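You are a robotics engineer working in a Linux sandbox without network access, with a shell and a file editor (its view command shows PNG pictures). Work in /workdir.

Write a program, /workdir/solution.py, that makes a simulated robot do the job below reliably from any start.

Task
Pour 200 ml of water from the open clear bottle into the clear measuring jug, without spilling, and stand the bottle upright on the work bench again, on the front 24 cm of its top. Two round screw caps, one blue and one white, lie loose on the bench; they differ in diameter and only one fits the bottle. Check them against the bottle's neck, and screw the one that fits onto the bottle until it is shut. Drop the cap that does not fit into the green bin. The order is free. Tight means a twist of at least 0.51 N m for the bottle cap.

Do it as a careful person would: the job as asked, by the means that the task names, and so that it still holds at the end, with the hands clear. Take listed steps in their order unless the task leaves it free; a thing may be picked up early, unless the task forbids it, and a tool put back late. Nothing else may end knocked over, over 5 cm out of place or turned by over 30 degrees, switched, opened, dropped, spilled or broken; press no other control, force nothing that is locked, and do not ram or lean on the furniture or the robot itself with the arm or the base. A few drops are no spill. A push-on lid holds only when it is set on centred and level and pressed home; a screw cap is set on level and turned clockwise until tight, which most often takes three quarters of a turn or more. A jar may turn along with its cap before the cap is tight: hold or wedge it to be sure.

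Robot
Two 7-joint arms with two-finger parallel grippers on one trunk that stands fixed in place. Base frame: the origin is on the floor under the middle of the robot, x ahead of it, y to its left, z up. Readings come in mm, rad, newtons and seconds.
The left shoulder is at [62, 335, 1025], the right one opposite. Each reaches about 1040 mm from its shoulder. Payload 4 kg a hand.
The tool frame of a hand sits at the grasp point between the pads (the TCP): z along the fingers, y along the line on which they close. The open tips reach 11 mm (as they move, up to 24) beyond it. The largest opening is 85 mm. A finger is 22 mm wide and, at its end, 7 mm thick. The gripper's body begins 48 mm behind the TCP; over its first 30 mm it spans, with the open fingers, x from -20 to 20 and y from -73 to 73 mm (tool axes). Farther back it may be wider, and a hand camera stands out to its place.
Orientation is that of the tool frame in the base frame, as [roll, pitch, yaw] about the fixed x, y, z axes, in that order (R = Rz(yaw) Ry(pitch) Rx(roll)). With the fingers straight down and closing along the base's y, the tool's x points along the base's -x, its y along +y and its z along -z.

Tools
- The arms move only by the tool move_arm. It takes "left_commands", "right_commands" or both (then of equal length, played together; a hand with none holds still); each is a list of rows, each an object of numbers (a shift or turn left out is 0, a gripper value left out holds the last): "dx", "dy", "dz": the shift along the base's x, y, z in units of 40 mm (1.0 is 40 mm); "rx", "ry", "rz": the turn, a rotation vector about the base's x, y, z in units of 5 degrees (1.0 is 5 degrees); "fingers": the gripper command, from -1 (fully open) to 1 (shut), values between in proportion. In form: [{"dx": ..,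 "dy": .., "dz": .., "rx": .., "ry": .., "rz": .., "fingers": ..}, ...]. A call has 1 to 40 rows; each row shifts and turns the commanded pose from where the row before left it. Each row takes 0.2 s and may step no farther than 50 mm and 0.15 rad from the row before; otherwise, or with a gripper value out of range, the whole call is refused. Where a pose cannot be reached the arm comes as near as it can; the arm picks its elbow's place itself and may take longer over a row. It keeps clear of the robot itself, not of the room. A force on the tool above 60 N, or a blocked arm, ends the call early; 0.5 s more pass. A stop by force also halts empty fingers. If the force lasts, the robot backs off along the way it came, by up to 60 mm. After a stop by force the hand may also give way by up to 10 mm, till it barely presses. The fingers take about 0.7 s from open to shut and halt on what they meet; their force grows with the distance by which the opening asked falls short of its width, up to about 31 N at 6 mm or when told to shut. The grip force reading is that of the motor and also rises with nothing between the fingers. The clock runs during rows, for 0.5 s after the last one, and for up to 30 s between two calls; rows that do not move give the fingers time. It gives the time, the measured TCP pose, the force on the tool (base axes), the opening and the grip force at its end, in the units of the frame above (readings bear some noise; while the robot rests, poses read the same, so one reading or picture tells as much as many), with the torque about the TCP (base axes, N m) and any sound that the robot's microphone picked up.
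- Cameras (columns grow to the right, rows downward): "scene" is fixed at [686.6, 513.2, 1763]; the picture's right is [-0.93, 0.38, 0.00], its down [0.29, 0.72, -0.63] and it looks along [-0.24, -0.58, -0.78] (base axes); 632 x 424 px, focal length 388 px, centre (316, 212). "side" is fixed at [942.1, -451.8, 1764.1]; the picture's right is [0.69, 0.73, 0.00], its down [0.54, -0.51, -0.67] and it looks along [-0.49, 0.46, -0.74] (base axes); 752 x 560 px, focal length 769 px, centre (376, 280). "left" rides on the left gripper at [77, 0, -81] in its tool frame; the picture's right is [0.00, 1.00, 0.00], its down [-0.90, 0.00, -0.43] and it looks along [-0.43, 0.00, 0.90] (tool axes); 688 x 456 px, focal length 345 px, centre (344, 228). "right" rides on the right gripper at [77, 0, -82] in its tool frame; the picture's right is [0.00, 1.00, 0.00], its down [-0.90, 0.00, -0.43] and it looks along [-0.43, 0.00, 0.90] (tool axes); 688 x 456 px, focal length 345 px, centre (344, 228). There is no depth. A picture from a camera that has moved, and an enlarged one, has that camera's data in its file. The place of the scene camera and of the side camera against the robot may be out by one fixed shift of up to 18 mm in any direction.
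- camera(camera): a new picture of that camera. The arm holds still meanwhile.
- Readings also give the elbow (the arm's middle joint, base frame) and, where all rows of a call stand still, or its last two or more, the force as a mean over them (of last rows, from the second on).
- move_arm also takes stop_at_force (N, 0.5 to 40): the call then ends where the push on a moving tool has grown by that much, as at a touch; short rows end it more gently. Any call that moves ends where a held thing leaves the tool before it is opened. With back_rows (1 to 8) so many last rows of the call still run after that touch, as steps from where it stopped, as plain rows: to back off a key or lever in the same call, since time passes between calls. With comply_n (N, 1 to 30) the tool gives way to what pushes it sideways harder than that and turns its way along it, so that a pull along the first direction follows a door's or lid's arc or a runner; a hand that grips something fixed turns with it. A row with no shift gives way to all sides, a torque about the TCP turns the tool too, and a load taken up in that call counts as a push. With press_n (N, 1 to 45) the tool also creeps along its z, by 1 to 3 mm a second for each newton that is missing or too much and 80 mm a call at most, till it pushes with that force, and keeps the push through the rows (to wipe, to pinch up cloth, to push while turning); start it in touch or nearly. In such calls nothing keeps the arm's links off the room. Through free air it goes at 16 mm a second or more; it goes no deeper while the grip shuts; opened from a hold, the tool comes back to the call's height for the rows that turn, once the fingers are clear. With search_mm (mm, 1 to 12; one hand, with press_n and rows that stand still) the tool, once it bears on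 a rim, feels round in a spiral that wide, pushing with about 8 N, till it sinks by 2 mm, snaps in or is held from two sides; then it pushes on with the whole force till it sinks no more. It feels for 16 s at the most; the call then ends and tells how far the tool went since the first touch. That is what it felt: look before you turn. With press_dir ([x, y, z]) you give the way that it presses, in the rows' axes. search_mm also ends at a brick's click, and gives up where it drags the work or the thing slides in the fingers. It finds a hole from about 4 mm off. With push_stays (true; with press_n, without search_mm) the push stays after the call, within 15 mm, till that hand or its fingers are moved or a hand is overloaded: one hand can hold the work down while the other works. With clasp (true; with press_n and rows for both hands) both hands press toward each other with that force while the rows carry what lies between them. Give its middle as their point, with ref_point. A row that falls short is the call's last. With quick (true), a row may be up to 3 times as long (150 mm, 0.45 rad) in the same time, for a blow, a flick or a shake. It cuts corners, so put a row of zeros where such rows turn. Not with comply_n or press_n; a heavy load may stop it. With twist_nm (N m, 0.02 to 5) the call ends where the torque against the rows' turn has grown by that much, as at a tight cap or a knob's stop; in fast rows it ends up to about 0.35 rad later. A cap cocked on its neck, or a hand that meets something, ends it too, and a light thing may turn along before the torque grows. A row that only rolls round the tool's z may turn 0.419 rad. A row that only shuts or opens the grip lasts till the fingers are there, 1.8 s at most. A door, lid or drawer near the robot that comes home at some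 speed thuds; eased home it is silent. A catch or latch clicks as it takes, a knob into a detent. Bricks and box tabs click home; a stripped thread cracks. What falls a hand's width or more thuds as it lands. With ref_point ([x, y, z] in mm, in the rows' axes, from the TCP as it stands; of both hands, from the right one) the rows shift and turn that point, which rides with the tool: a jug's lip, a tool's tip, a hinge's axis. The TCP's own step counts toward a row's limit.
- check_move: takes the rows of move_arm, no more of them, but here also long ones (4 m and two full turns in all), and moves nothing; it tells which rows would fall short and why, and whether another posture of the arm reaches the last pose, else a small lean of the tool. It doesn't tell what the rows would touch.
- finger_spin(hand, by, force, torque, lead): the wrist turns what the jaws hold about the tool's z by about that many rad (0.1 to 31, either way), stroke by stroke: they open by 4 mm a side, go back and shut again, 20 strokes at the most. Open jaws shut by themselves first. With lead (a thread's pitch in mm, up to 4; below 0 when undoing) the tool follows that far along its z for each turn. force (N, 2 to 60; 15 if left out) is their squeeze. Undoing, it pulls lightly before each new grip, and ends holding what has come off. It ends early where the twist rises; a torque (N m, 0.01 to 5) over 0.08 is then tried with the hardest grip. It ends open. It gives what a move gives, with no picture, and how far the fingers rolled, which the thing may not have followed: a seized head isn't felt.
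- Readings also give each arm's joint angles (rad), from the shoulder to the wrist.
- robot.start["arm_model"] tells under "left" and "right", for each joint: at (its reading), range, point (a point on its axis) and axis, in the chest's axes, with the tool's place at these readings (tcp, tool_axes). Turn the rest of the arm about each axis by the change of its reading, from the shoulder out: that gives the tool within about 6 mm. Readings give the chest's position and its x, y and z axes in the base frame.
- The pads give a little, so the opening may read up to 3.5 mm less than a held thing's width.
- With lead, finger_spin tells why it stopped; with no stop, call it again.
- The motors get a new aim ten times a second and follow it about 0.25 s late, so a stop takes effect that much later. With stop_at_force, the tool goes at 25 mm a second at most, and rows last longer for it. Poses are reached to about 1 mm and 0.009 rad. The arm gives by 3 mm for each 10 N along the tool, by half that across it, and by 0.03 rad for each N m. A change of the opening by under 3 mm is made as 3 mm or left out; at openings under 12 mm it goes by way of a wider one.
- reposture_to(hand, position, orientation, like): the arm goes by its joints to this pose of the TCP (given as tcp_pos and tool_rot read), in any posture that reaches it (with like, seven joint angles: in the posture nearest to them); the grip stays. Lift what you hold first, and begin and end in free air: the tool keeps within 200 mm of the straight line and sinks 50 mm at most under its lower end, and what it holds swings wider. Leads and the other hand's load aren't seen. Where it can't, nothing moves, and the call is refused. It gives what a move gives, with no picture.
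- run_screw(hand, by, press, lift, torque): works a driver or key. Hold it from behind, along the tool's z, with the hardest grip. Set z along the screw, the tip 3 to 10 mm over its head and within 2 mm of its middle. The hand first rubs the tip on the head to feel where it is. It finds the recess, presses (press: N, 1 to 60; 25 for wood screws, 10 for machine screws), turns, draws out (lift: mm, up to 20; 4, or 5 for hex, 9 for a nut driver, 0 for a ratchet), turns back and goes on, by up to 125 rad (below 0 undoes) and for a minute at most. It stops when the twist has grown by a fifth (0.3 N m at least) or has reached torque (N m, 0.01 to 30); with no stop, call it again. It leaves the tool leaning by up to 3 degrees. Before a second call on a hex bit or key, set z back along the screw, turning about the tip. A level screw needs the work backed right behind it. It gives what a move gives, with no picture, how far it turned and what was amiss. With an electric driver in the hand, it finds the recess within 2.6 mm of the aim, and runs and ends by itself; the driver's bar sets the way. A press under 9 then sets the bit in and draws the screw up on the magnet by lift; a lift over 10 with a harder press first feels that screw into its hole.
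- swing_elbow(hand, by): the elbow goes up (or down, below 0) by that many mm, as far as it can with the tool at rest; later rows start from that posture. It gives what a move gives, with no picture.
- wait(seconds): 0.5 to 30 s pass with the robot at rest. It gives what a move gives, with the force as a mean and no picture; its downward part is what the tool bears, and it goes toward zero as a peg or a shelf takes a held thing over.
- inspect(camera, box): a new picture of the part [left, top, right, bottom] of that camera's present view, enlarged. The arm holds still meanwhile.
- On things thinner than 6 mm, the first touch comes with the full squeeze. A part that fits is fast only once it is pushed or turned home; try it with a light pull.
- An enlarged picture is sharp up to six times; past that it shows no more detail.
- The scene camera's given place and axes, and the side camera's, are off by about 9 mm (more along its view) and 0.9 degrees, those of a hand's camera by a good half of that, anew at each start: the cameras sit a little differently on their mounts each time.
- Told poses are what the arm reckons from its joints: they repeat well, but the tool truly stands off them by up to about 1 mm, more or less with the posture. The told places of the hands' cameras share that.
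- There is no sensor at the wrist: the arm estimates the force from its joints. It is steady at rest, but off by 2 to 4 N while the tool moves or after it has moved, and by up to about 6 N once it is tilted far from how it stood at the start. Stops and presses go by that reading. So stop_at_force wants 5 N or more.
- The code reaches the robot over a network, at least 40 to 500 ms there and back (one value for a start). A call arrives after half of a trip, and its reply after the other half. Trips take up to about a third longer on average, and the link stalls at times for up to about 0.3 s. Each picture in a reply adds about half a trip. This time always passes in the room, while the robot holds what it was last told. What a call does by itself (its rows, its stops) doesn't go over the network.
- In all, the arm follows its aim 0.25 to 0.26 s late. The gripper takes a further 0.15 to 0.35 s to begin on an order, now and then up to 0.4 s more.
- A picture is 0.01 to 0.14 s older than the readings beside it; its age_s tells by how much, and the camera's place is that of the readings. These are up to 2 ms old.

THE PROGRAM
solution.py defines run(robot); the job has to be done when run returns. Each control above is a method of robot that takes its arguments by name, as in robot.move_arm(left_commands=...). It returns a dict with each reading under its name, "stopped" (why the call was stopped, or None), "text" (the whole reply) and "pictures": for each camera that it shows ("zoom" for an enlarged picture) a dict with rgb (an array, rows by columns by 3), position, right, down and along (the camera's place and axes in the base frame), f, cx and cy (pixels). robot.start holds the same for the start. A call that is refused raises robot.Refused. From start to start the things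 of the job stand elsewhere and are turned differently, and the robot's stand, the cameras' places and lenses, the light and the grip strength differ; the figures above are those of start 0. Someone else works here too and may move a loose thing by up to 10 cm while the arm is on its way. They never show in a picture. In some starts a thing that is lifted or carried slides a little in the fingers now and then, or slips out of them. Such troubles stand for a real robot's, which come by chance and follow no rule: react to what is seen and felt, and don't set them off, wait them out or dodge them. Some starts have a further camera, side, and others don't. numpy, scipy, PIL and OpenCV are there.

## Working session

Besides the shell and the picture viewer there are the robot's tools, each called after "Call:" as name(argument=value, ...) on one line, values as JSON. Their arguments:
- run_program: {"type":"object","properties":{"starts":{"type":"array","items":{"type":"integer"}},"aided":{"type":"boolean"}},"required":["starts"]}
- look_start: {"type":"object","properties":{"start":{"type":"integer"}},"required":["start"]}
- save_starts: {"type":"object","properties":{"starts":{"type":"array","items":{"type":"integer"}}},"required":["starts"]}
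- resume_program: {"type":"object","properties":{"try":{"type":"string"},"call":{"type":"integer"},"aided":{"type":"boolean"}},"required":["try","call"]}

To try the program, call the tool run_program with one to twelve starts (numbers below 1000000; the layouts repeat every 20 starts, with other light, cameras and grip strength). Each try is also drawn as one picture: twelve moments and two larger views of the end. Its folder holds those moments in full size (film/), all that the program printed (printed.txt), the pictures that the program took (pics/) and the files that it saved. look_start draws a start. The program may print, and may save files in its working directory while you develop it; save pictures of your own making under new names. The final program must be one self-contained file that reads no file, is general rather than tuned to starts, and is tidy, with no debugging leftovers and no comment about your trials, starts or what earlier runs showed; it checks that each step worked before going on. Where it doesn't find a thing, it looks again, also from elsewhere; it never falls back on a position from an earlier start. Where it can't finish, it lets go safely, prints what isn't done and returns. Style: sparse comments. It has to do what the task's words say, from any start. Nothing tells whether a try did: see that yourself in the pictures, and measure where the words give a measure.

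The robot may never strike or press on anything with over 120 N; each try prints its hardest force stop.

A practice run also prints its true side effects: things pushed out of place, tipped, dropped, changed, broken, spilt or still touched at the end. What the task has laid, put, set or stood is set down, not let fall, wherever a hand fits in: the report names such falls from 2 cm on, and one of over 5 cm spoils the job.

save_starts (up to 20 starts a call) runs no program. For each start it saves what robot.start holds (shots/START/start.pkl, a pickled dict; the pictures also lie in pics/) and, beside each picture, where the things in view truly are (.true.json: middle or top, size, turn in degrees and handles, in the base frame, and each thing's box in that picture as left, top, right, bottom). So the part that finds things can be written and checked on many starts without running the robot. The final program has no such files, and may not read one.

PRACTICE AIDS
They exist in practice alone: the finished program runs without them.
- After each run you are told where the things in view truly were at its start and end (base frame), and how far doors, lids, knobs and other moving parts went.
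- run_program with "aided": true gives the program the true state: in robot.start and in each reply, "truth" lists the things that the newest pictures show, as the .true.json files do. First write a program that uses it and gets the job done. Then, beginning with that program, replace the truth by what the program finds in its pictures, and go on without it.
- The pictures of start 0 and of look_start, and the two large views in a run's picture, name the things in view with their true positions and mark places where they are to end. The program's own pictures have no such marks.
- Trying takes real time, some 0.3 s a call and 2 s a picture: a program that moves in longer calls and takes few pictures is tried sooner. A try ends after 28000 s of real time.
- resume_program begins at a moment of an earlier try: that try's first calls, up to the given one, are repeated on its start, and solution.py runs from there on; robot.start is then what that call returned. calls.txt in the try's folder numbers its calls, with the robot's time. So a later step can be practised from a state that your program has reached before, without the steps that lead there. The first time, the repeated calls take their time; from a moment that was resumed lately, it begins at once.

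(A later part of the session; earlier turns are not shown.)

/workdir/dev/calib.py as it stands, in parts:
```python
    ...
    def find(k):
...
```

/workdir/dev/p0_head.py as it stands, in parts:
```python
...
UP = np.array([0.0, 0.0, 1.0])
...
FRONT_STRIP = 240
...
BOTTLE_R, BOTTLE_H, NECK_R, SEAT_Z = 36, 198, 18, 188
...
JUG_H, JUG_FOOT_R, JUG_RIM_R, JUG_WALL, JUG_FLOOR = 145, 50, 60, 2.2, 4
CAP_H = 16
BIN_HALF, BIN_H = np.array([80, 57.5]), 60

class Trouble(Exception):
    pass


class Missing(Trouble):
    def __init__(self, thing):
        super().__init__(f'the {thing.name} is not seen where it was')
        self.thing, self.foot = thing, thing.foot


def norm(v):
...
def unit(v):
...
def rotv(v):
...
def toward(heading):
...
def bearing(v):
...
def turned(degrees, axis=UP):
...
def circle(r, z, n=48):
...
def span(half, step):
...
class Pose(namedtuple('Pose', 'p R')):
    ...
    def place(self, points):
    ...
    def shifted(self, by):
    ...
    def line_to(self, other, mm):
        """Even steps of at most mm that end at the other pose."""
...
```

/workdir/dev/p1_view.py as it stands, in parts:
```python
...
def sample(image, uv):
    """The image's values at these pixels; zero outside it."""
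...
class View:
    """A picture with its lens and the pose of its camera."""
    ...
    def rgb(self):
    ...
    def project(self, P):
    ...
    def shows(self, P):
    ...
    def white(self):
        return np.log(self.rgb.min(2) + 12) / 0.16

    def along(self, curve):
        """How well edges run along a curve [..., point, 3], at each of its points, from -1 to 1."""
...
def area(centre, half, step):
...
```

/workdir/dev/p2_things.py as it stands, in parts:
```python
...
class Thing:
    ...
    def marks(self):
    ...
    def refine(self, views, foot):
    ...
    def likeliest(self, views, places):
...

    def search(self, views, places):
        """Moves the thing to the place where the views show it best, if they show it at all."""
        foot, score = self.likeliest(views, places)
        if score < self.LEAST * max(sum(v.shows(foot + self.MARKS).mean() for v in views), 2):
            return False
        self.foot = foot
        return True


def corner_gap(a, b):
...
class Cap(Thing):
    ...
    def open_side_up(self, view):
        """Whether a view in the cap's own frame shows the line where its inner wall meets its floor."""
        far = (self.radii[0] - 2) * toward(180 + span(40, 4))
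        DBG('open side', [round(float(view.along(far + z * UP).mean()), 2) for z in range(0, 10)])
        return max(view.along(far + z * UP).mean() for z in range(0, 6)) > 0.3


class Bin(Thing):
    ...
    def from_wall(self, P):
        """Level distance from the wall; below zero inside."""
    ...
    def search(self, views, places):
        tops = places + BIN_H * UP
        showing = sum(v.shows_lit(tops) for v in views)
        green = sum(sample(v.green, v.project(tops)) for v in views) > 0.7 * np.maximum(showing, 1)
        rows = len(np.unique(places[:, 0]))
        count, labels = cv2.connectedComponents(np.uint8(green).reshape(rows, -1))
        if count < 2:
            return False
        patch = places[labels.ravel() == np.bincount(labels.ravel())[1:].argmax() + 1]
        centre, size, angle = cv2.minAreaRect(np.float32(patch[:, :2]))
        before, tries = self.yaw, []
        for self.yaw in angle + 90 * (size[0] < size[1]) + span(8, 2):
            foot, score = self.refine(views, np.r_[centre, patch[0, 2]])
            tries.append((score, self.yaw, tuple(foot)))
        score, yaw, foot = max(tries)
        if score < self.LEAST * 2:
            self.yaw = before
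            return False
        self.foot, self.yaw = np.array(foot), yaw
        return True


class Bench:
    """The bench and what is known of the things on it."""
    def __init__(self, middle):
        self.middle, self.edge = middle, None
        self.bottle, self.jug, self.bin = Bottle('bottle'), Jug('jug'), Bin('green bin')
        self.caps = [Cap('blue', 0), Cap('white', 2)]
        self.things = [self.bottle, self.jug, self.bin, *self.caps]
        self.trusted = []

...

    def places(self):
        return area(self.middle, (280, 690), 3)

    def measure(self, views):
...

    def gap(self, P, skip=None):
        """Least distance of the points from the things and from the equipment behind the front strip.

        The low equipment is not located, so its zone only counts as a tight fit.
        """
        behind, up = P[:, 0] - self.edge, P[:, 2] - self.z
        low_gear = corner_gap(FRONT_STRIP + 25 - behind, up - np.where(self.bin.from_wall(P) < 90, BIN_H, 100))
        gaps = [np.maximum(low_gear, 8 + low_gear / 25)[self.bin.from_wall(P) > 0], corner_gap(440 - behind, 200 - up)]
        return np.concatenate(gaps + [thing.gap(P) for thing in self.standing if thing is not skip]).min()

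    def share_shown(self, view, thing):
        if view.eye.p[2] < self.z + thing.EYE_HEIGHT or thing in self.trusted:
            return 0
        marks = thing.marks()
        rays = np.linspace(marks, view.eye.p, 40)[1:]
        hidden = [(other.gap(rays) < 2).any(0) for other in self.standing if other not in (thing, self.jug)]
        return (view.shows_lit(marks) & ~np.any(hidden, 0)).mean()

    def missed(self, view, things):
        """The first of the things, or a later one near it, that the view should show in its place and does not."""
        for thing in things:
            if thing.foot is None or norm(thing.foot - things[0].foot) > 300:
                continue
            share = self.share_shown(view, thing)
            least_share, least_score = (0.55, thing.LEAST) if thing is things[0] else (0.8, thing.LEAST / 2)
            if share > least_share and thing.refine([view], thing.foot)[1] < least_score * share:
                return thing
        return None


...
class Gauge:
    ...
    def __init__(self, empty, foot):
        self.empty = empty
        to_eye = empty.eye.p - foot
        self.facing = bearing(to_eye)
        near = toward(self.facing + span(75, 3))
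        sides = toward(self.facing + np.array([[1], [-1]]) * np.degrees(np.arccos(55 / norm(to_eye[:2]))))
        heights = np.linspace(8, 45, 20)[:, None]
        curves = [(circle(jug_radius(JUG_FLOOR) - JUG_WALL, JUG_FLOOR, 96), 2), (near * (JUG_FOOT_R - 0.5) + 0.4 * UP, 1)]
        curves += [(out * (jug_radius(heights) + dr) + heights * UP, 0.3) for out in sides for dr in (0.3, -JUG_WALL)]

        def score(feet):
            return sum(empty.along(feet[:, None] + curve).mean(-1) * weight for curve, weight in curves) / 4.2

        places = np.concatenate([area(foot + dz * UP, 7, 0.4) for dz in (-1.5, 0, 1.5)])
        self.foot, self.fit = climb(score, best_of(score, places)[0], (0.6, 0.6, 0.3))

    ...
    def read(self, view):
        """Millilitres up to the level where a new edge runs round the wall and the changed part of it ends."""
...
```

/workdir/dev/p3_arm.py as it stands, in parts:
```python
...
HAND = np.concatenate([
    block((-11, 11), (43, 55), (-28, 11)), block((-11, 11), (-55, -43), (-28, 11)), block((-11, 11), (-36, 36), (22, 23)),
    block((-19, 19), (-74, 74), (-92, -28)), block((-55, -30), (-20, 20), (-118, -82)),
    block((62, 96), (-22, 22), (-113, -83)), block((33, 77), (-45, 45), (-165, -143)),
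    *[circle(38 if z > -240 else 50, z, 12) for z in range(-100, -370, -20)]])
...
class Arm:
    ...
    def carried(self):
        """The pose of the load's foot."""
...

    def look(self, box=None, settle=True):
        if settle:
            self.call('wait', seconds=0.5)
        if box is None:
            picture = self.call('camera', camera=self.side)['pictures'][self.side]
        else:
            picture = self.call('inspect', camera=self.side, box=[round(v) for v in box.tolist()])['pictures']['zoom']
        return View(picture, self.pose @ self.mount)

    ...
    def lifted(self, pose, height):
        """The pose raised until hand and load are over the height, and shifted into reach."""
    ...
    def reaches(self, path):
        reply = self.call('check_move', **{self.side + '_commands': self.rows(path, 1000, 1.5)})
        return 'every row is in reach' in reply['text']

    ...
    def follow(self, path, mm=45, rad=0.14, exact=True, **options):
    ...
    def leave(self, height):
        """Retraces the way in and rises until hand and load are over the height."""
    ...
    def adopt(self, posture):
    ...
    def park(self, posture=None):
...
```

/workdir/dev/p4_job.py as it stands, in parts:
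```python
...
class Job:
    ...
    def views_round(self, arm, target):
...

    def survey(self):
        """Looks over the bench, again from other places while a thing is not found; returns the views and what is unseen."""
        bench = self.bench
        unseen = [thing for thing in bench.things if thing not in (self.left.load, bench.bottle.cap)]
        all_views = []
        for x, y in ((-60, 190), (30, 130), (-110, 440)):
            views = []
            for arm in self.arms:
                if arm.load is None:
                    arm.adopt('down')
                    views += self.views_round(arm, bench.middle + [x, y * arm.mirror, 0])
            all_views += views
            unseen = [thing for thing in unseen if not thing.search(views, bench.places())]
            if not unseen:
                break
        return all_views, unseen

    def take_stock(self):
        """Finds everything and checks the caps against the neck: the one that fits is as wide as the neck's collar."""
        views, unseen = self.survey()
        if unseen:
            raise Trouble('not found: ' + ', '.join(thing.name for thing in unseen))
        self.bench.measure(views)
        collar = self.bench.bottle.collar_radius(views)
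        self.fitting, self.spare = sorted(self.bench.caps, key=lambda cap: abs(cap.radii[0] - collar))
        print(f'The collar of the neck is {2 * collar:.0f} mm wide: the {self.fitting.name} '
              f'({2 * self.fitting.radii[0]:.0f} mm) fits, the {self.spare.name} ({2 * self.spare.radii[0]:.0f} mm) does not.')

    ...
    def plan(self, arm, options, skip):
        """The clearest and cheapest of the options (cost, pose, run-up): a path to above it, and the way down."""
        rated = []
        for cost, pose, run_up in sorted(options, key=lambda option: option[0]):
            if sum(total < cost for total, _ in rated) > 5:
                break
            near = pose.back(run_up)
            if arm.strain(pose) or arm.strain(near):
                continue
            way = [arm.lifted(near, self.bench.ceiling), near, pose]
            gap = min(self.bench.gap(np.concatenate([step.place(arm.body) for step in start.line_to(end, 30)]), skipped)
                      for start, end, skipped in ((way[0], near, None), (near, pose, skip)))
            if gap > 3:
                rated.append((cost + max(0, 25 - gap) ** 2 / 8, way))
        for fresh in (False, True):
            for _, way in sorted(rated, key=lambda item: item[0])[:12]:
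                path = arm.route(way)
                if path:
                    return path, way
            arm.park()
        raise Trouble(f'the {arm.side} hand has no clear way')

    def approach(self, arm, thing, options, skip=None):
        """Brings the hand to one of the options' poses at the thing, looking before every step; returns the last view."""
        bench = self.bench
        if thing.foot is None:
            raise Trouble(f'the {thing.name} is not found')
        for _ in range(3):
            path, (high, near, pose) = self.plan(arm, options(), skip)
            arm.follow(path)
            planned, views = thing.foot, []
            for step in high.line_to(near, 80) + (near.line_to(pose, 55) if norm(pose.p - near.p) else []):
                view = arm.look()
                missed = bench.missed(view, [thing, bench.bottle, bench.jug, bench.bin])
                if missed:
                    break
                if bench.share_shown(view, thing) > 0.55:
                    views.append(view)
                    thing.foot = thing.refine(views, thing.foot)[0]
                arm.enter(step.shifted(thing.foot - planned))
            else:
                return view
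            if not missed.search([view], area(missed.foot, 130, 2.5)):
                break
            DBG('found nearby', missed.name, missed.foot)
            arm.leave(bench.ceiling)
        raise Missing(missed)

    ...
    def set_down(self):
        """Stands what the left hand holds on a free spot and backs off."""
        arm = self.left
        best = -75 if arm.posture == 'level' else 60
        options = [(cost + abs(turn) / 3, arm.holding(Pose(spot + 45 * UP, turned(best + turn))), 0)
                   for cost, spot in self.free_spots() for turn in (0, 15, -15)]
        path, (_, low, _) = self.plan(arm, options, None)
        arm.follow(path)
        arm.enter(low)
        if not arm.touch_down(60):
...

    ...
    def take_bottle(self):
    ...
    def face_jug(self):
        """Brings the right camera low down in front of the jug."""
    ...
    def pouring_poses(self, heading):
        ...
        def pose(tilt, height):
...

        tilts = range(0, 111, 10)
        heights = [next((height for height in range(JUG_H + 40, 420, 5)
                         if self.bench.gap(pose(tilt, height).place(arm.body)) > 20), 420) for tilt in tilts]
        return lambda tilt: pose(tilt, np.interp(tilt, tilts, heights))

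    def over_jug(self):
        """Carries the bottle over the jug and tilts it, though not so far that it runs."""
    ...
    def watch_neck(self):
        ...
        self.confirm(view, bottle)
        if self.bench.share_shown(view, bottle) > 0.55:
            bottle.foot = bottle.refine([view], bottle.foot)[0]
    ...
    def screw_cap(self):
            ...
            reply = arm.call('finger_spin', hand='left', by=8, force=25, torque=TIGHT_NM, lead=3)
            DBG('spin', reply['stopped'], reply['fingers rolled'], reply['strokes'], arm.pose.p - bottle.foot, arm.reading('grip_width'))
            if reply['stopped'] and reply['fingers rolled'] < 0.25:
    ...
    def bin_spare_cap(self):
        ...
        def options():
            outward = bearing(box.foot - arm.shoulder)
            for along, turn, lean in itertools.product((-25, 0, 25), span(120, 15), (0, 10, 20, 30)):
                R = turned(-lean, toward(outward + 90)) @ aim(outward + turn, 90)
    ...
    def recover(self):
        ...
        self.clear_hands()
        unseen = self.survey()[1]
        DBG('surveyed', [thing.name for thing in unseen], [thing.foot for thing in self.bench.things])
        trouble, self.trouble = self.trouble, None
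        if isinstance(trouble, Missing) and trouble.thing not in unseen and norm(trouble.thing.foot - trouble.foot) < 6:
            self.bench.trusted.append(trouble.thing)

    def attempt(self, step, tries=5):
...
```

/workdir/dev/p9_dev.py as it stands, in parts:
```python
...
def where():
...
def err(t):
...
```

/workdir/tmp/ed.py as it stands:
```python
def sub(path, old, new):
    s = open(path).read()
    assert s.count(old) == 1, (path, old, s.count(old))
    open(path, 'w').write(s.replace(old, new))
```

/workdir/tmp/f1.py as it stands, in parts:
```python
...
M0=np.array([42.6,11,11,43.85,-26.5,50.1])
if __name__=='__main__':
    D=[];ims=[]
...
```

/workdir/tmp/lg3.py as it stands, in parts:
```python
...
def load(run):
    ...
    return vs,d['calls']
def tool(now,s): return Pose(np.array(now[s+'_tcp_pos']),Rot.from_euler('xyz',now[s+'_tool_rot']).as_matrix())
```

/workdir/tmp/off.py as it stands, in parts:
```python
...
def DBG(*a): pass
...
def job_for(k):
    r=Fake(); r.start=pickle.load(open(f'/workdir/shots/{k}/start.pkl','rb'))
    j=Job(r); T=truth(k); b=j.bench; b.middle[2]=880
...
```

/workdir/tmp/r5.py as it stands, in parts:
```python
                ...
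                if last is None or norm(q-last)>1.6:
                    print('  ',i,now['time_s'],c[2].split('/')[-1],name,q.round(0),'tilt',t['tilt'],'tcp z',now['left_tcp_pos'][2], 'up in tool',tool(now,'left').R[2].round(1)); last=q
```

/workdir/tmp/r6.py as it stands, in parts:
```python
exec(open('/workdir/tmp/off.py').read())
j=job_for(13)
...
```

View /workdir/tmp/m1.png

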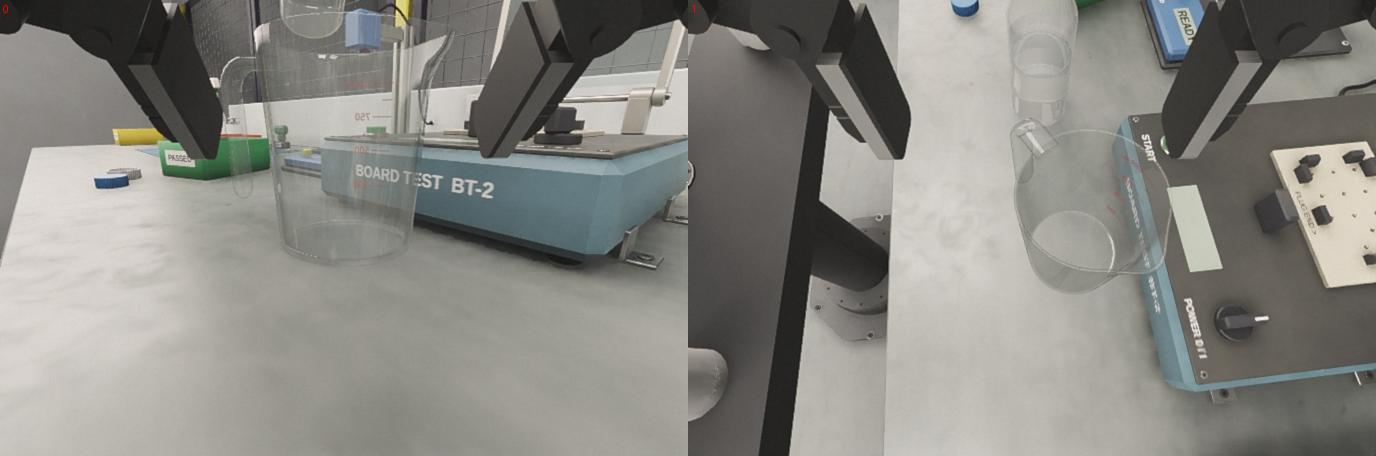

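```bash
cd /workdir && python3 - <<'E'
exec(open('tmp/ed.py').read())
sub('dev/p1_view.py', "return np.log(self.rgb.min(2) + 12) / 0.16", "return np.log(self.rgb.min(2) + 12) / 0.16 - 4 * self.blue")
sub('dev/p2_things.py', '''    def search(self, views, places):
        """Moves the thing to the place where the views show it best, if they show it at all."""
        foot, score = self.likeliest(views, places)
        if score < self.LEAST * max(sum(v.shows(foot + self.MARKS).mean() for v in views), 2):
            return False
        self.foot = foot
        return True
''', '''    def accept(self, views, foot, score):
        if score < self.LEAST * max(sum(v.shows(foot + self.MARKS).mean() for v in views), 2):
            return False
        self.foot = foot
        return True

    def stays(self, views):
        return self.accept(views, *self.refine(views, self.foot))

    def search(self, views, places):
        """Moves the thing to the place where the views show it best, if they show it at all."""
        return self.accept(views, *self.likeliest(views, places))
''')
sub('dev/p2_things.py', '''        """Whether a view in the cap's own frame shows the line where its inner wall meets its floor."""
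        far = (self.radii[0] - 2) * toward(180 + span(40, 4))
        DBG('open side', [round(float(view.along(far + z * UP).mean()), 2) for z in range(0, 10)])
        return max(view.along(far + z * UP).mean() for z in range(0, 6)) > 0.3
''', '''        """Whether a view in the cap's own frame shows a light rim, a darker wall and the edge of a floor inside."""
        r, far = self.radii[0], toward(180 + span(48, 4))
        arcs = np.arange(r - 5, r, 0.5)[:, None, None] * far + CAP_H * UP
        light = sample(view.rgb.sum(2) + 30, view.project(arcs)).mean(1)
        floor = max(view.along((r - 2) * far + z * UP).mean() for z in range(6))
        DBG('open side', light.max() / light[0], floor)
        return light.max() > 1.3 * light[0] and floor > 0.45
''')
sub('dev/p2_things.py', '''        before, tries = self.yaw, []
''', '''        before, tries = self.yaw, []
        if self.foot is not None:
            tries.append((self.refine(views, self.foot)[1], before, tuple(self.foot)))
''')
sub('dev/p2_things.py', '''            least_share, least_score = (0.55, thing.LEAST) if thing is things[0] else (0.8, thing.LEAST / 2)
            if share > least_share and thing.refine([view], thing.foot)[1] < least_score * share:
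                return thing
''', '''            if share > (0.55 if thing is things[0] else 0.8):
                if thing.refine([view], thing.foot)[1] < share * thing.LEAST / 2:
                    return thing
''')
sub('dev/p2_things.py', '''    def missed(self, view, things):
''', '''    def locates(self, view, thing):
        """Whether the view shows enough of the thing, from high enough, to tell its place."""
        return self.share_shown(view, thing) > 0.55 and unit(view.eye.p - thing.marks())[:, 2].min() > 0.42

    def missed(self, view, things):
''')
sub('dev/p2_things.py', '''    def places(self):
        return area(self.middle, (280, 690), 3)
''', '''    def find(self, thing, views, anywhere):
        """Looks for the thing in its place, then round it, and then, if asked to, all over the bench."""
        if thing.foot is not None and (thing.stays(views) or thing.search(views, area(thing.foot, 150, 3))):
            return True
        return anywhere and thing.search(views, area(self.middle, (280, 690), 3))
''')
sub('dev/p2_things.py', "area(foot + dz * UP, 7, 0.4)", "area(foot + dz * UP, 9, 0.45)")
sub('dev/p2_things.py', '''        The low equipment is not located, so its zone only counts as a tight fit.
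        """
        behind, up = P[:, 0] - self.edge, P[:, 2] - self.z
        low_gear = corner_gap(FRONT_STRIP + 25 - behind, up - np.where(self.bin.from_wall(P) < 90, BIN_H, 100))
        gaps = [np.maximum(low_gear, 8 + low_gear / 25)[self.bin.from_wall(P) > 0], corner_gap(440 - behind, 200 - up)]
        return np.concatenate(gaps + [thing.gap(P) for thing in self.standing if thing is not skip]).min()
''', '''        The equipment is not located, so being in its zone only counts as a tight fit.
        """
        behind, up, from_bin = P[:, 0] - self.edge, P[:, 2] - self.z, self.bin.from_wall(P)
        low = corner_gap(FRONT_STRIP + 25 - behind, up - np.where(from_bin < 90, BIN_H, 100))
        zone = np.minimum(low, corner_gap(440 - behind, 200 - up))[from_bin > 0]
        gaps = [thing.gap(P) for thing in self.standing if thing is not skip]
        return np.concatenate([np.maximum(zone, 8 + zone / 20), *gaps]).min()
''')
sub('dev/p4_job.py', "if bench.share_shown(view, thing) > 0.55:", "if bench.locates(view, thing):")
sub('dev/p4_job.py', "if self.bench.share_shown(view, bottle) > 0.55:", "if self.bench.locates(view, bottle):")
s = open('dev/p4_job.py').read()
a, b = s.index('    def survey('), s.index('    def take_stock(')
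s = s[:a] + '''    def survey(self, missed=None):
        """Looks over the bench, and again from elsewhere while a thing is lost; returns the views and what stays lost."""
        bench, all_views = self.bench, []
        unseen = [thing for thing in bench.things if thing not in (self.left.load, bench.bottle.cap)]
        lost = [thing for thing in unseen if thing.foot is None or thing is missed]
        for x, y in ((-60, 190), (30, 130), (-110, 440)):
            views = []
            for arm in self.arms:
                if arm.load is None:
                    arm.adopt('down')
                    views += self.views_round(arm, bench.middle + [x, y * arm.mirror, 0])
            all_views += views
            unseen = lost = [thing for thing in unseen if not bench.find(thing, views, thing in lost) and thing in lost]
            if not lost:
                break
        return all_views, lost

''' + s[b:]
open('dev/p4_job.py', 'w').write(s)
sub('dev/p4_job.py', '''        unseen = self.survey()[1]
        DBG('surveyed', [thing.name for thing in unseen], [thing.foot for thing in self.bench.things])
        trouble, self.trouble = self.trouble, None
        if isinstance(trouble, Missing) and trouble.thing not in unseen and norm(trouble.thing.foot - trouble.foot) < 6:
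            self.bench.trusted.append(trouble.thing)
''', '''        missed = self.trouble.thing
        before = missed and missed.foot
        lost = self.survey(missed)[1]
        DBG('surveyed', [thing.name for thing in lost], [err(thing) for thing in self.bench.things])
        if missed and missed not in lost and norm(missed.foot - before) < 8:
            self.bench.trusted.append(missed)
        self.trouble = None
''')
sub('dev/p0_head.py', '''class Trouble(Exception):
    pass
''', '''class Trouble(Exception):
    thing = None
''')
sub('dev/p0_head.py', "        self.thing, self.foot = thing, thing.foot\n", "        self.thing = thing\n")
E
cat > tmp/plansim.py <<'E'
exec(open('/workdir/tmp/off.py').read())
import sys
class Robot:
    class Refused(Exception): pass
    def __init__(s,k):
        s.start=pickle.load(open(f'/workdir/shots/{k}/start.pkl','rb')); s.P={x:tool(s.start,x) for x in('left','right')}
    def out(s):
        d={'stopped':None,'text':'every row is in reach','time_s':0,'fingers rolled':0,'strokes':1}
        for x,P in s.P.items(): d[x+'_tcp_pos']=P.p; d[x+'_tool_rot']=Rot.from_matrix(P.R).as_euler('xyz')
        return d
    def check_move(s,**a): return s.out()
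    def wait(s,**a): return s.out()
    def finger_spin(s,**a): return dict(s.out(),stopped='t')
    def reposture_to(s,hand,position,orientation,like): s.P[hand]=Pose(np.array(position),Rot.from_euler('xyz',orientation).as_matrix()); return s.out()
    def move_arm(s,**a):
        for x in s.P:
            for r in a.get(x+'_commands',[]):
                g=lambda n:np.array([r.get(c,0) for c in n],float)
                s.P[x]=Pose(s.P[x].p+40*g(('dx','dy','dz')),rotv(np.radians(5)*g(('rx','ry','rz')))@s.P[x].R)
        return s.out()
Arm.look=lambda self,*a,**k:None; Arm.grips=lambda self,t:True; Arm.follow_slide=lambda self,v:None
def td(self,depth):
    b=JOB.bench; goal=b.z+(SEAT_Z+1 if self.carried.p[2]>b.z+150 else 0)
    self.follow([self.pose.shifted(UP*(goal-self.carried.p[2]))]); return True
Arm.touch_down=td
Bench.missed=lambda *a:None; Bench.locates=lambda *a:False
Job.cap_on_neck=lambda self:0
def osu(self,v):
    f,self.flip=getattr(self,'flip',False),False; return f
Cap.open_side_up=osu
Cap.likeliest=lambda self,v,p:(self.foot,1)
View.within=None
class V:
    def within(s,f): return s
Arm.look=lambda self,*a,**k:V()
def pour(self):
    self.face_jug(); self.take_bottle(); pose=self.over_jug()
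    lip=self.bench.gap(np.concatenate([pose(t).place(self.left.body) for t in (60,70,80,90,98)]))
    P=np.concatenate([pose(t).place(self.left.body) for t in (60,80,98)]); Q=self.right.pose.place(HAND)
    INFO.append(f"pourgap {lip:.0f} lipz {(pose(85)@self.left.load_pose).place(np.array([0,-NECK_R,BOTTLE_H]))[2]-880:.0f} arms {norm(P[::3,None]-Q[::3]).min():.0f}")
    self.left.leave(self.bench.ceiling)
Job.pour=pour
_plan=Job.plan
def plan(self,arm,options,skip):
    name=sys._getframe(1).f_code.co_name
    if name=='approach': name=sys._getframe(2).f_code.co_name
    try: path,way=_plan(self,arm,options,skip)
    except Trouble: INFO.append('FAIL '+name); raise
    gap=min(self.bench.gap(np.concatenate([s.place(arm.body) for s in a.line_to(e,30)]),sk) for a,e,sk in ((way[0],way[1],None),(way[1],way[2],skip)))
    INFO.append(f'{name} {gap:.0f}'); return path,way
Job.plan=plan
def overlap(b,t):
    pts={'bottle':circle(36,8,16),'jug':np.concatenate([circle(60,140,16),[[105,0,100],[-70,0,140]]]),'green bin':Bin.RIM.reshape(-1,3)*[1,1,.2]}.get(t.name,circle(24,8,12))
    P=Pose(t.foot,turned(t.yaw)).place(pts)
    if min(o.gap(P).min() for o in b.things if o is not t)<10: return True
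    if t is not b.bin and b.bin.from_wall(t.foot)<0: return True
    y0=Y0
    if (P[:,0]<b.edge+10).any(): return True
    if ((P[:,0]>b.edge+280)&(P[:,1]<y0-160)).any(): return True   # tester
    if ((P[:,0]>b.edge+375)&(P[:,1]<y0+110)).any(): return True   # reader
    if ((P[:,0]>b.edge+268)&(P[:,1]>y0+272)).any(): return True   # red bin
    return False
def one(k,seed=None,flip=False,which=None):
    global JOB,INFO,Y0
    INFO=[]; j=job_for(k); r=Robot(k)
    for a in j.arms: a.robot=r
    JOB=j; b=j.bench; Y0=b.caps[0].foot[1]-120; what=''
    if seed is not None:
        rng=np.random.default_rng(seed*100+k); t=b.things[rng.integers(5) if which is None else which]; f=t.foot
        for _ in range(200):
            t.foot=f+rng.uniform(50,100)*toward(rng.uniform(0,360))
            if not overlap(b,t): break
        else: t.foot=f
        what=f'{t.name}->{(t.foot-[b.edge,0,0])[:2].round()}'
    b.caps[0].flip=flip
    try:
        for a in j.arms: a.park()
        for step in (j.pour,j.stand_bottle,j.shut_bottle,j.bin_spare_cap): step()
    except Trouble as e: INFO.append('!! '+str(e))
    return f'{k} {what} | '+', '.join(INFO)
if __name__=='__main__':
    for k in range(20): print(one(k),flush=True)
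E
time python3 tmp/plansim.py
```

```text
0  | face_jug 54, take_bottle 22, pourgap 20 lipz 185 arms 166, set_down 95, take_cap 49, over_neck 69, hold_bottle 62, take_cap 64, bin_spare_cap 9
1  | face_jug 69, take_bottle 16, pourgap 20 lipz 185 arms 166, set_down 95, take_cap 77, over_neck 69, hold_bottle 99, take_cap 76, bin_spare_cap 4
2  | face_jug 69, take_bottle 14, pourgap 20 lipz 185 arms 167, set_down 95, take_cap 70, over_neck 69, hold_bottle 99, take_cap 27, bin_spare_cap 4
3  | face_jug 57, take_bottle 38, pourgap 21 lipz 222 arms 174, set_down 95, take_cap 50, over_neck 69, hold_bottle 78, take_cap 35, bin_spare_cap 5
4  | face_jug 69, take_bottle 21, pourgap 20 lipz 185 arms 167, set_down 95, take_cap 59, over_neck 69, hold_bottle 76, take_cap 64, bin_spare_cap 4
5  | face_jug 68, take_bottle 7, pourgap 21 lipz 225 arms 176, set_down 95, take_cap 58, over_neck 69, hold_bottle 99, take_cap 64, bin_spare_cap 5
6  | face_jug 69, take_bottle 24, pourgap 21 lipz 222 arms 173, set_down 95, take_cap 63, over_neck 69, hold_bottle 88, take_cap 42, bin_spare_cap 5
7  | face_jug 63, take_bottle 14, pourgap 20 lipz 185 arms 166, set_down 95, take_cap 70, over_neck 69, hold_bottle 99, take_cap 24, bin_spare_cap 4
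8  | face_jug 57, take_bottle 27, pourgap 20 lipz 222 arms 174, set_down 95, take_cap 66, over_neck 69, hold_bottle 92, take_cap 59, bin_spare_cap 8
9  | face_jug 70, take_bottle 22, pourgap 20 lipz 185 arms 166, set_down 95, take_cap 49, over_neck 69, hold_bottle 55, take_cap 64, bin_spare_cap 8
10  | face_jug 30, take_bottle 31, pourgap 20 lipz 185 arms 167, set_down 95, take_cap 64, over_neck 69, hold_bottle 66, take_cap 45, bin_spare_cap 9
11  | face_jug 70, take_bottle 23, pourgap 20 lipz 185 arms 167, set_down 95, take_cap 68, over_neck 69, hold_bottle 92, take_cap 65, bin_spare_cap 5
12  | face_jug 69, take_bottle 8, pourgap 20 lipz 185 arms 166, set_down 95, take_cap 49, over_neck 69, hold_bottle 67, take_cap 56, bin_spare_cap 9
13  | face_jug 62, take_bottle 8, pourgap 20 lipz 185 arms 167, set_down 95, take_cap 59, over_neck 69, hold_bottle 99, take_cap 51, bin_spare_cap 9
14  | face_jug 70, take_bottle 15, pourgap 20 lipz 185 arms 167, set_down 95, take_cap 49, over_neck 69, hold_bottle 70, take_cap 64, bin_spare_cap 9
15  | face_jug 69, take_bottle 19, pourgap 21 lipz 185 arms 167, set_down 95, take_cap 49, over_neck 69, hold_bottle 52, take_cap 63, bin_spare_cap 9
16  | face_jug 36, take_bottle 21, pourgap 20 lipz 185 arms 167, set_down 95, take_cap 66, over_neck 69, hold_bottle 99, take_cap 64, bin_spare_cap 4
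17  | face_jug 70, take_bottle 25, pourgap 20 lipz 185 arms 167, set_down 95, take_cap 37, over_neck 69, hold_bottle 28, take_cap 65, bin_spare_cap 9
18  | face_jug 70, take_bottle 35, pourgap 20 lipz 185 arms 167, set_down 95, take_cap 49, over_neck 69, hold_bottle 78, take_cap 64, bin_spare_cap 9
19  | face_jug 59, take_bottle 13, pourgap 21 lipz 185 arms 167, set_down 95, take_cap 59, over_neck 69, hold_bottle 75, take_cap 64, bin_spare_cap 9
real	0m22.440s
user	0m22.303s
sys	0m0.180s
```

```bash
cd /workdir && python3 - <<'E'
exec(open('tmp/ed.py').read())
s = open('dev/p2_things.py').read()
a, b = s.index('    def gap(self, P, skip=None):'), s.index('    def share_shown(')
s = s[:a] + '''    def gap(self, P, skip=None):
        return min(thing.gap(P).min() for thing in self.standing if thing is not skip)

    def gear_gap(self, P):
        """Least distance of the points from the zone behind the front strip where equipment may stand."""
        behind, up, from_bin = P[:, 0] - self.edge, P[:, 2] - self.z, self.bin.from_wall(P)
        low = corner_gap(FRONT_STRIP + 25 - behind, up - np.where(from_bin < 90, BIN_H, 100))
        return np.minimum(low, corner_gap(440 - behind, 200 - up))[from_bin > 0].min()

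''' + s[b:]
open('dev/p2_things.py', 'w').write(s)
sub('dev/p4_job.py', '''            gap = min(self.bench.gap(np.concatenate([step.place(arm.body) for step in start.line_to(end, 30)]), skipped)
                      for start, end, skipped in ((way[0], near, None), (near, pose, skip)))
            if gap > 3:
                rated.append((cost + max(0, 25 - gap) ** 2 / 8, way))
        for fresh in (False, True):
''', '''            down, inward = arm.sweep(way[0], near), arm.sweep(near, pose)
            gap = min(bench.gap(down), bench.gap(inward, skip))
            if gap > 3:
                crowding = max(0, 25 - gap) ** 2 / 8 + max(0, 15 - bench.gear_gap(np.r_[down, inward]))
                rated.append((cost + crowding, way))
        for _ in range(2):
''')
sub('dev/p4_job.py', '''        rated = []
        for cost, pose, run_up in sorted(''', '''        bench, rated = self.bench, []
        for cost, pose, run_up in sorted(''')
sub('dev/p4_job.py', "way = [arm.lifted(near, self.bench.ceiling), near, pose]", "way = [arm.lifted(near, bench.ceiling), near, pose]")
sub('dev/p3_arm.py', '''    def look(self, box=None, settle=True):
''', '''    def sweep(self, start, end):
        return np.concatenate([step.place(self.body) for step in start.line_to(end, 30)])

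    def look(self, box=None, settle=True):
''')
sub('dev/p4_job.py', '''        tilts = range(0, 111, 10)
        heights = [next((height for height in range(JUG_H + 40, 420, 5)
                         if self.bench.gap(pose(tilt, height).place(arm.body)) > 20), 420) for tilt in tilts]
''', '''        def clear(tilt, height):
            body = pose(tilt, height).place(arm.body)
            return min(self.bench.gap(body), self.bench.gear_gap(body)) > 20

        tilts = range(0, 111, 10)
        heights = [next((height for height in range(JUG_H + 40, 420, 5) if clear(tilt, height)), 420) for tilt in tilts]
''')
sub('dev/p4_job.py', '''            for along, turn, lean in itertools.product((-25, 0, 25), span(120, 15), (0, 10, 20, 30)):''', '''            for along, turn, lean in itertools.product(span(40, 20), span(120, 15), (0, 10, 20, 30)):''')
sub('dev/p4_job.py', "for turn in (0, 15, -15)]", "for turn in span(60, 15)]")
sub('tmp/plansim.py', "    INFO.append(f'{name} {gap:.0f}'); return path,way", "    gg=self.bench.gear_gap(np.r_[arm.sweep(*way[:2]),arm.sweep(*way[1:])])\n    INFO.append(f'{name} {gap:.0f}/{gg:.0f}'+(f' h{bearing(way[2].R[:,1])+90:.0f} d{np.degrees(np.arcsin(-way[2].R[2,2].clip(-1,1))):.0f}' if name in('take_bottle','bin_spare_cap') else '')); return path,way")
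E
time python3 tmp/plansim.py; cat > tmp/ps2.py <<'E'
import sys
__name__='x'
exec(open('/workdir/tmp/plansim.py').read())
n=bad=0
for seed in range(int(sys.argv[1]),int(sys.argv[2])):
    for k in range(20):
        s=one(k,seed,flip=len(sys.argv)>3); n+=1
        if '!!' in s: bad+=1; print(seed,s,flush=True)
print(bad,'of',n)
E
(python3 tmp/ps2.py 0 8 > tmp/a.txt & python3 tmp/ps2.py 8 11 flip > tmp/b.txt; wait); cat tmp/a.txt tmp/b.txt
```

```text
0  | face_jug 54/102, take_bottle 22/23 h-57 d10, pourgap 20 lipz 185 arms 166, set_down 123/95, take_cap 49/81, over_neck 69/215, hold_bottle 62/100, take_cap 64/64, bin_spare_cap 9/62 h-16 d90
1  | face_jug 69/110, take_bottle 38/10 h-33 d10, pourgap 23 lipz 185 arms 166, set_down 133/95, take_cap 77/78, over_neck 69/216, hold_bottle 107/99, take_cap 76/76, bin_spare_cap 4/20 h-89 d70
2  | face_jug 69/145, take_bottle 35/14 h-65 d10, pourgap 23 lipz 185 arms 167, set_down 123/95, take_cap 70/77, over_neck 69/215, hold_bottle 107/99, take_cap 27/64, bin_spare_cap 5/18 h-56 d80
3  | face_jug 57/155, take_bottle 38/91 h-73 d10, pourgap 21 lipz 222 arms 174, set_down 123/95, take_cap 50/81, over_neck 69/215, hold_bottle 78/99, take_cap 35/64, bin_spare_cap 7/9 h-18 d90
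4  | face_jug 69/111, take_bottle 38/18 h-65 d10, pourgap 23 lipz 185 arms 167, set_down 105/95, take_cap 59/81, over_neck 69/215, hold_bottle 76/102, take_cap 77/64, bin_spare_cap 6/9 h47 d90
5  | face_jug 68/100, take_bottle 38/-12 h-65 d10, pourgap 21 lipz 225 arms 176, set_down 113/95, take_cap 58/76, over_neck 69/214, hold_bottle 107/99, take_cap 69/64, bin_spare_cap 7/10 h-25 d80
6  | face_jug 69/128, take_bottle 38/6 h-57 d10, pourgap 21 lipz 222 arms 173, set_down 123/95, take_cap 63/81, over_neck 69/215, hold_bottle 88/99, take_cap 42/64, bin_spare_cap 6/11 h-28 d70
7  | face_jug 63/129, take_bottle 27/8 h-57 d10, pourgap 23 lipz 185 arms 166, set_down 123/95, take_cap 70/77, over_neck 69/215, hold_bottle 107/99, take_cap 24/86, bin_spare_cap 5/18 h-56 d80
8  | face_jug 57/116, take_bottle 27/38 h-65 d10, pourgap 20 lipz 222 arms 174, set_down 133/95, take_cap 66/81, over_neck 69/216, hold_bottle 102/92, take_cap 59/65, bin_spare_cap 8/30 h-20 d80
9  | face_jug 70/147, take_bottle 35/17 h-65 d10, pourgap 23 lipz 185 arms 166, set_down 107/95, take_cap 49/81, over_neck 69/214, hold_bottle 55/100, take_cap 76/64, bin_spare_cap 8/16 h-17 d80
10  | face_jug 30/114, take_bottle 38/13 h-65 d10, pourgap 23 lipz 185 arms 167, set_down 133/95, take_cap 64/81, over_neck 69/216, hold_bottle 66/86, take_cap 45/65, bin_spare_cap 9/27 h-35 d90
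11  | face_jug 70/117, take_bottle 38/23 h-65 d10, pourgap 23 lipz 185 arms 167, set_down 133/95, take_cap 77/68, over_neck 69/216, hold_bottle 102/92, take_cap 77/65, bin_spare_cap 5/18 h-60 d80
12  | face_jug 69/116, take_bottle 37/-6 h-57 d10, pourgap 23 lipz 185 arms 166, set_down 105/95, take_cap 49/80, over_neck 69/213, hold_bottle 67/100, take_cap 56/64, bin_spare_cap 9/64 h-12 d90
13  | face_jug 62/134, take_bottle 38/2 h-65 d10, pourgap 23 lipz 185 arms 167, set_down 113/95, take_cap 59/76, over_neck 69/214, hold_bottle 107/99, take_cap 51/64, bin_spare_cap 9/30 h-68 d90
14  | face_jug 70/122, take_bottle 34/15 h-65 d10, pourgap 20 lipz 185 arms 167, set_down 123/95, take_cap 49/81, over_neck 69/215, hold_bottle 70/100, take_cap 77/64, bin_spare_cap 9/52 h-15 d90
15  | face_jug 69/104, take_bottle 38/16 h-65 d10, pourgap 21 lipz 185 arms 167, set_down 114/95, take_cap 49/80, over_neck 69/213, hold_bottle 52/100, take_cap 63/64, bin_spare_cap 9/64 h-42 d90
16  | face_jug 36/110, take_bottle 38/21 h-65 d10, pourgap 23 lipz 185 arms 167, set_down 123/95, take_cap 70/66, over_neck 69/215, hold_bottle 107/99, take_cap 77/64, bin_spare_cap 5/5 h257 d60
17  | face_jug 70/141, take_bottle 25/47 h-65 d10, pourgap 23 lipz 185 arms 167, set_down 102/95, take_cap 37/92, over_neck 69/216, hold_bottle 28/94, take_cap 77/65, bin_spare_cap 9/64 h-52 d90
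18  | face_jug 70/146, take_bottle 38/35 h-65 d10, pourgap 23 lipz 185 arms 167, set_down 113/95, take_cap 49/80, over_neck 69/214, hold_bottle 78/99, take_cap 77/64, bin_spare_cap 9/49 h-30 d90
19  | face_jug 59/128, take_bottle 38/11 h-65 d10, pourgap 21 lipz 185 arms 167, set_down 105/95, take_cap 59/81, over_neck 69/214, hold_bottle 75/102, take_cap 77/64, bin_spare_cap 9/49 h-14 d90
0 of 160
8 17 blue cap->[38. 10.] | face_jug 70/141, take_bottle 25/47 h-65 d10, pourgap 23 lipz 185 arms 167, set_down 102/95, take_cap 75/137, set_down 50/21, take_cap 26/67, set_down 43/54, FAIL turn_over, !! the left hand has no clear way
9 17 white cap->[ 92. -51.] | face_jug 70/141, take_bottle 25/47 h-65 d10, pourgap 23 lipz 185 arms 167, set_down 102/95, take_cap 37/92, set_down 50/21, take_cap 26/67, set_down 43/54, FAIL turn_over, !! the left hand has no clear way
10 12 blue cap->[109. 259.] | face_jug 69/116, take_bottle 37/-6 h-57 d10, pourgap 23 lipz 185 arms 166, set_down 85/139, take_cap 37/76, set_down 78/118, take_cap 62/127, set_down 64/76, FAIL turn_over, !! the left hand has no clear way
10 14 green bin->[228. 124.] | face_jug 70/122, take_bottle 23/35 h-17 d18, pourgap 21 lipz 202 arms 154, set_down 114/97, take_cap 20/125, set_down 24/131, take_cap 37/158, set_down 21/75, FAIL turn_over, !! the left hand has no clear way
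10 15 green bin->[226. 142.] | face_jug 69/104, take_bottle 12/19 h-57 d10, pourgap 21 lipz 185 arms 167, set_down 113/95, take_cap 16/108, set_down 21/103, FAIL take_cap, !! the left hand has no clear way
10 17 white cap->[ 193. -146.] | face_jug 70/141, take_bottle 25/47 h-65 d10, pourgap 23 lipz 185 arms 167, set_down 102/95, take_cap 37/92, set_down 50/21, take_cap 26/67, set_down 43/54, FAIL turn_over, !! the left hand has no clear way
6 of 60
real	0m29.074s
user	0m29.160s
sys	0m0.104s
```

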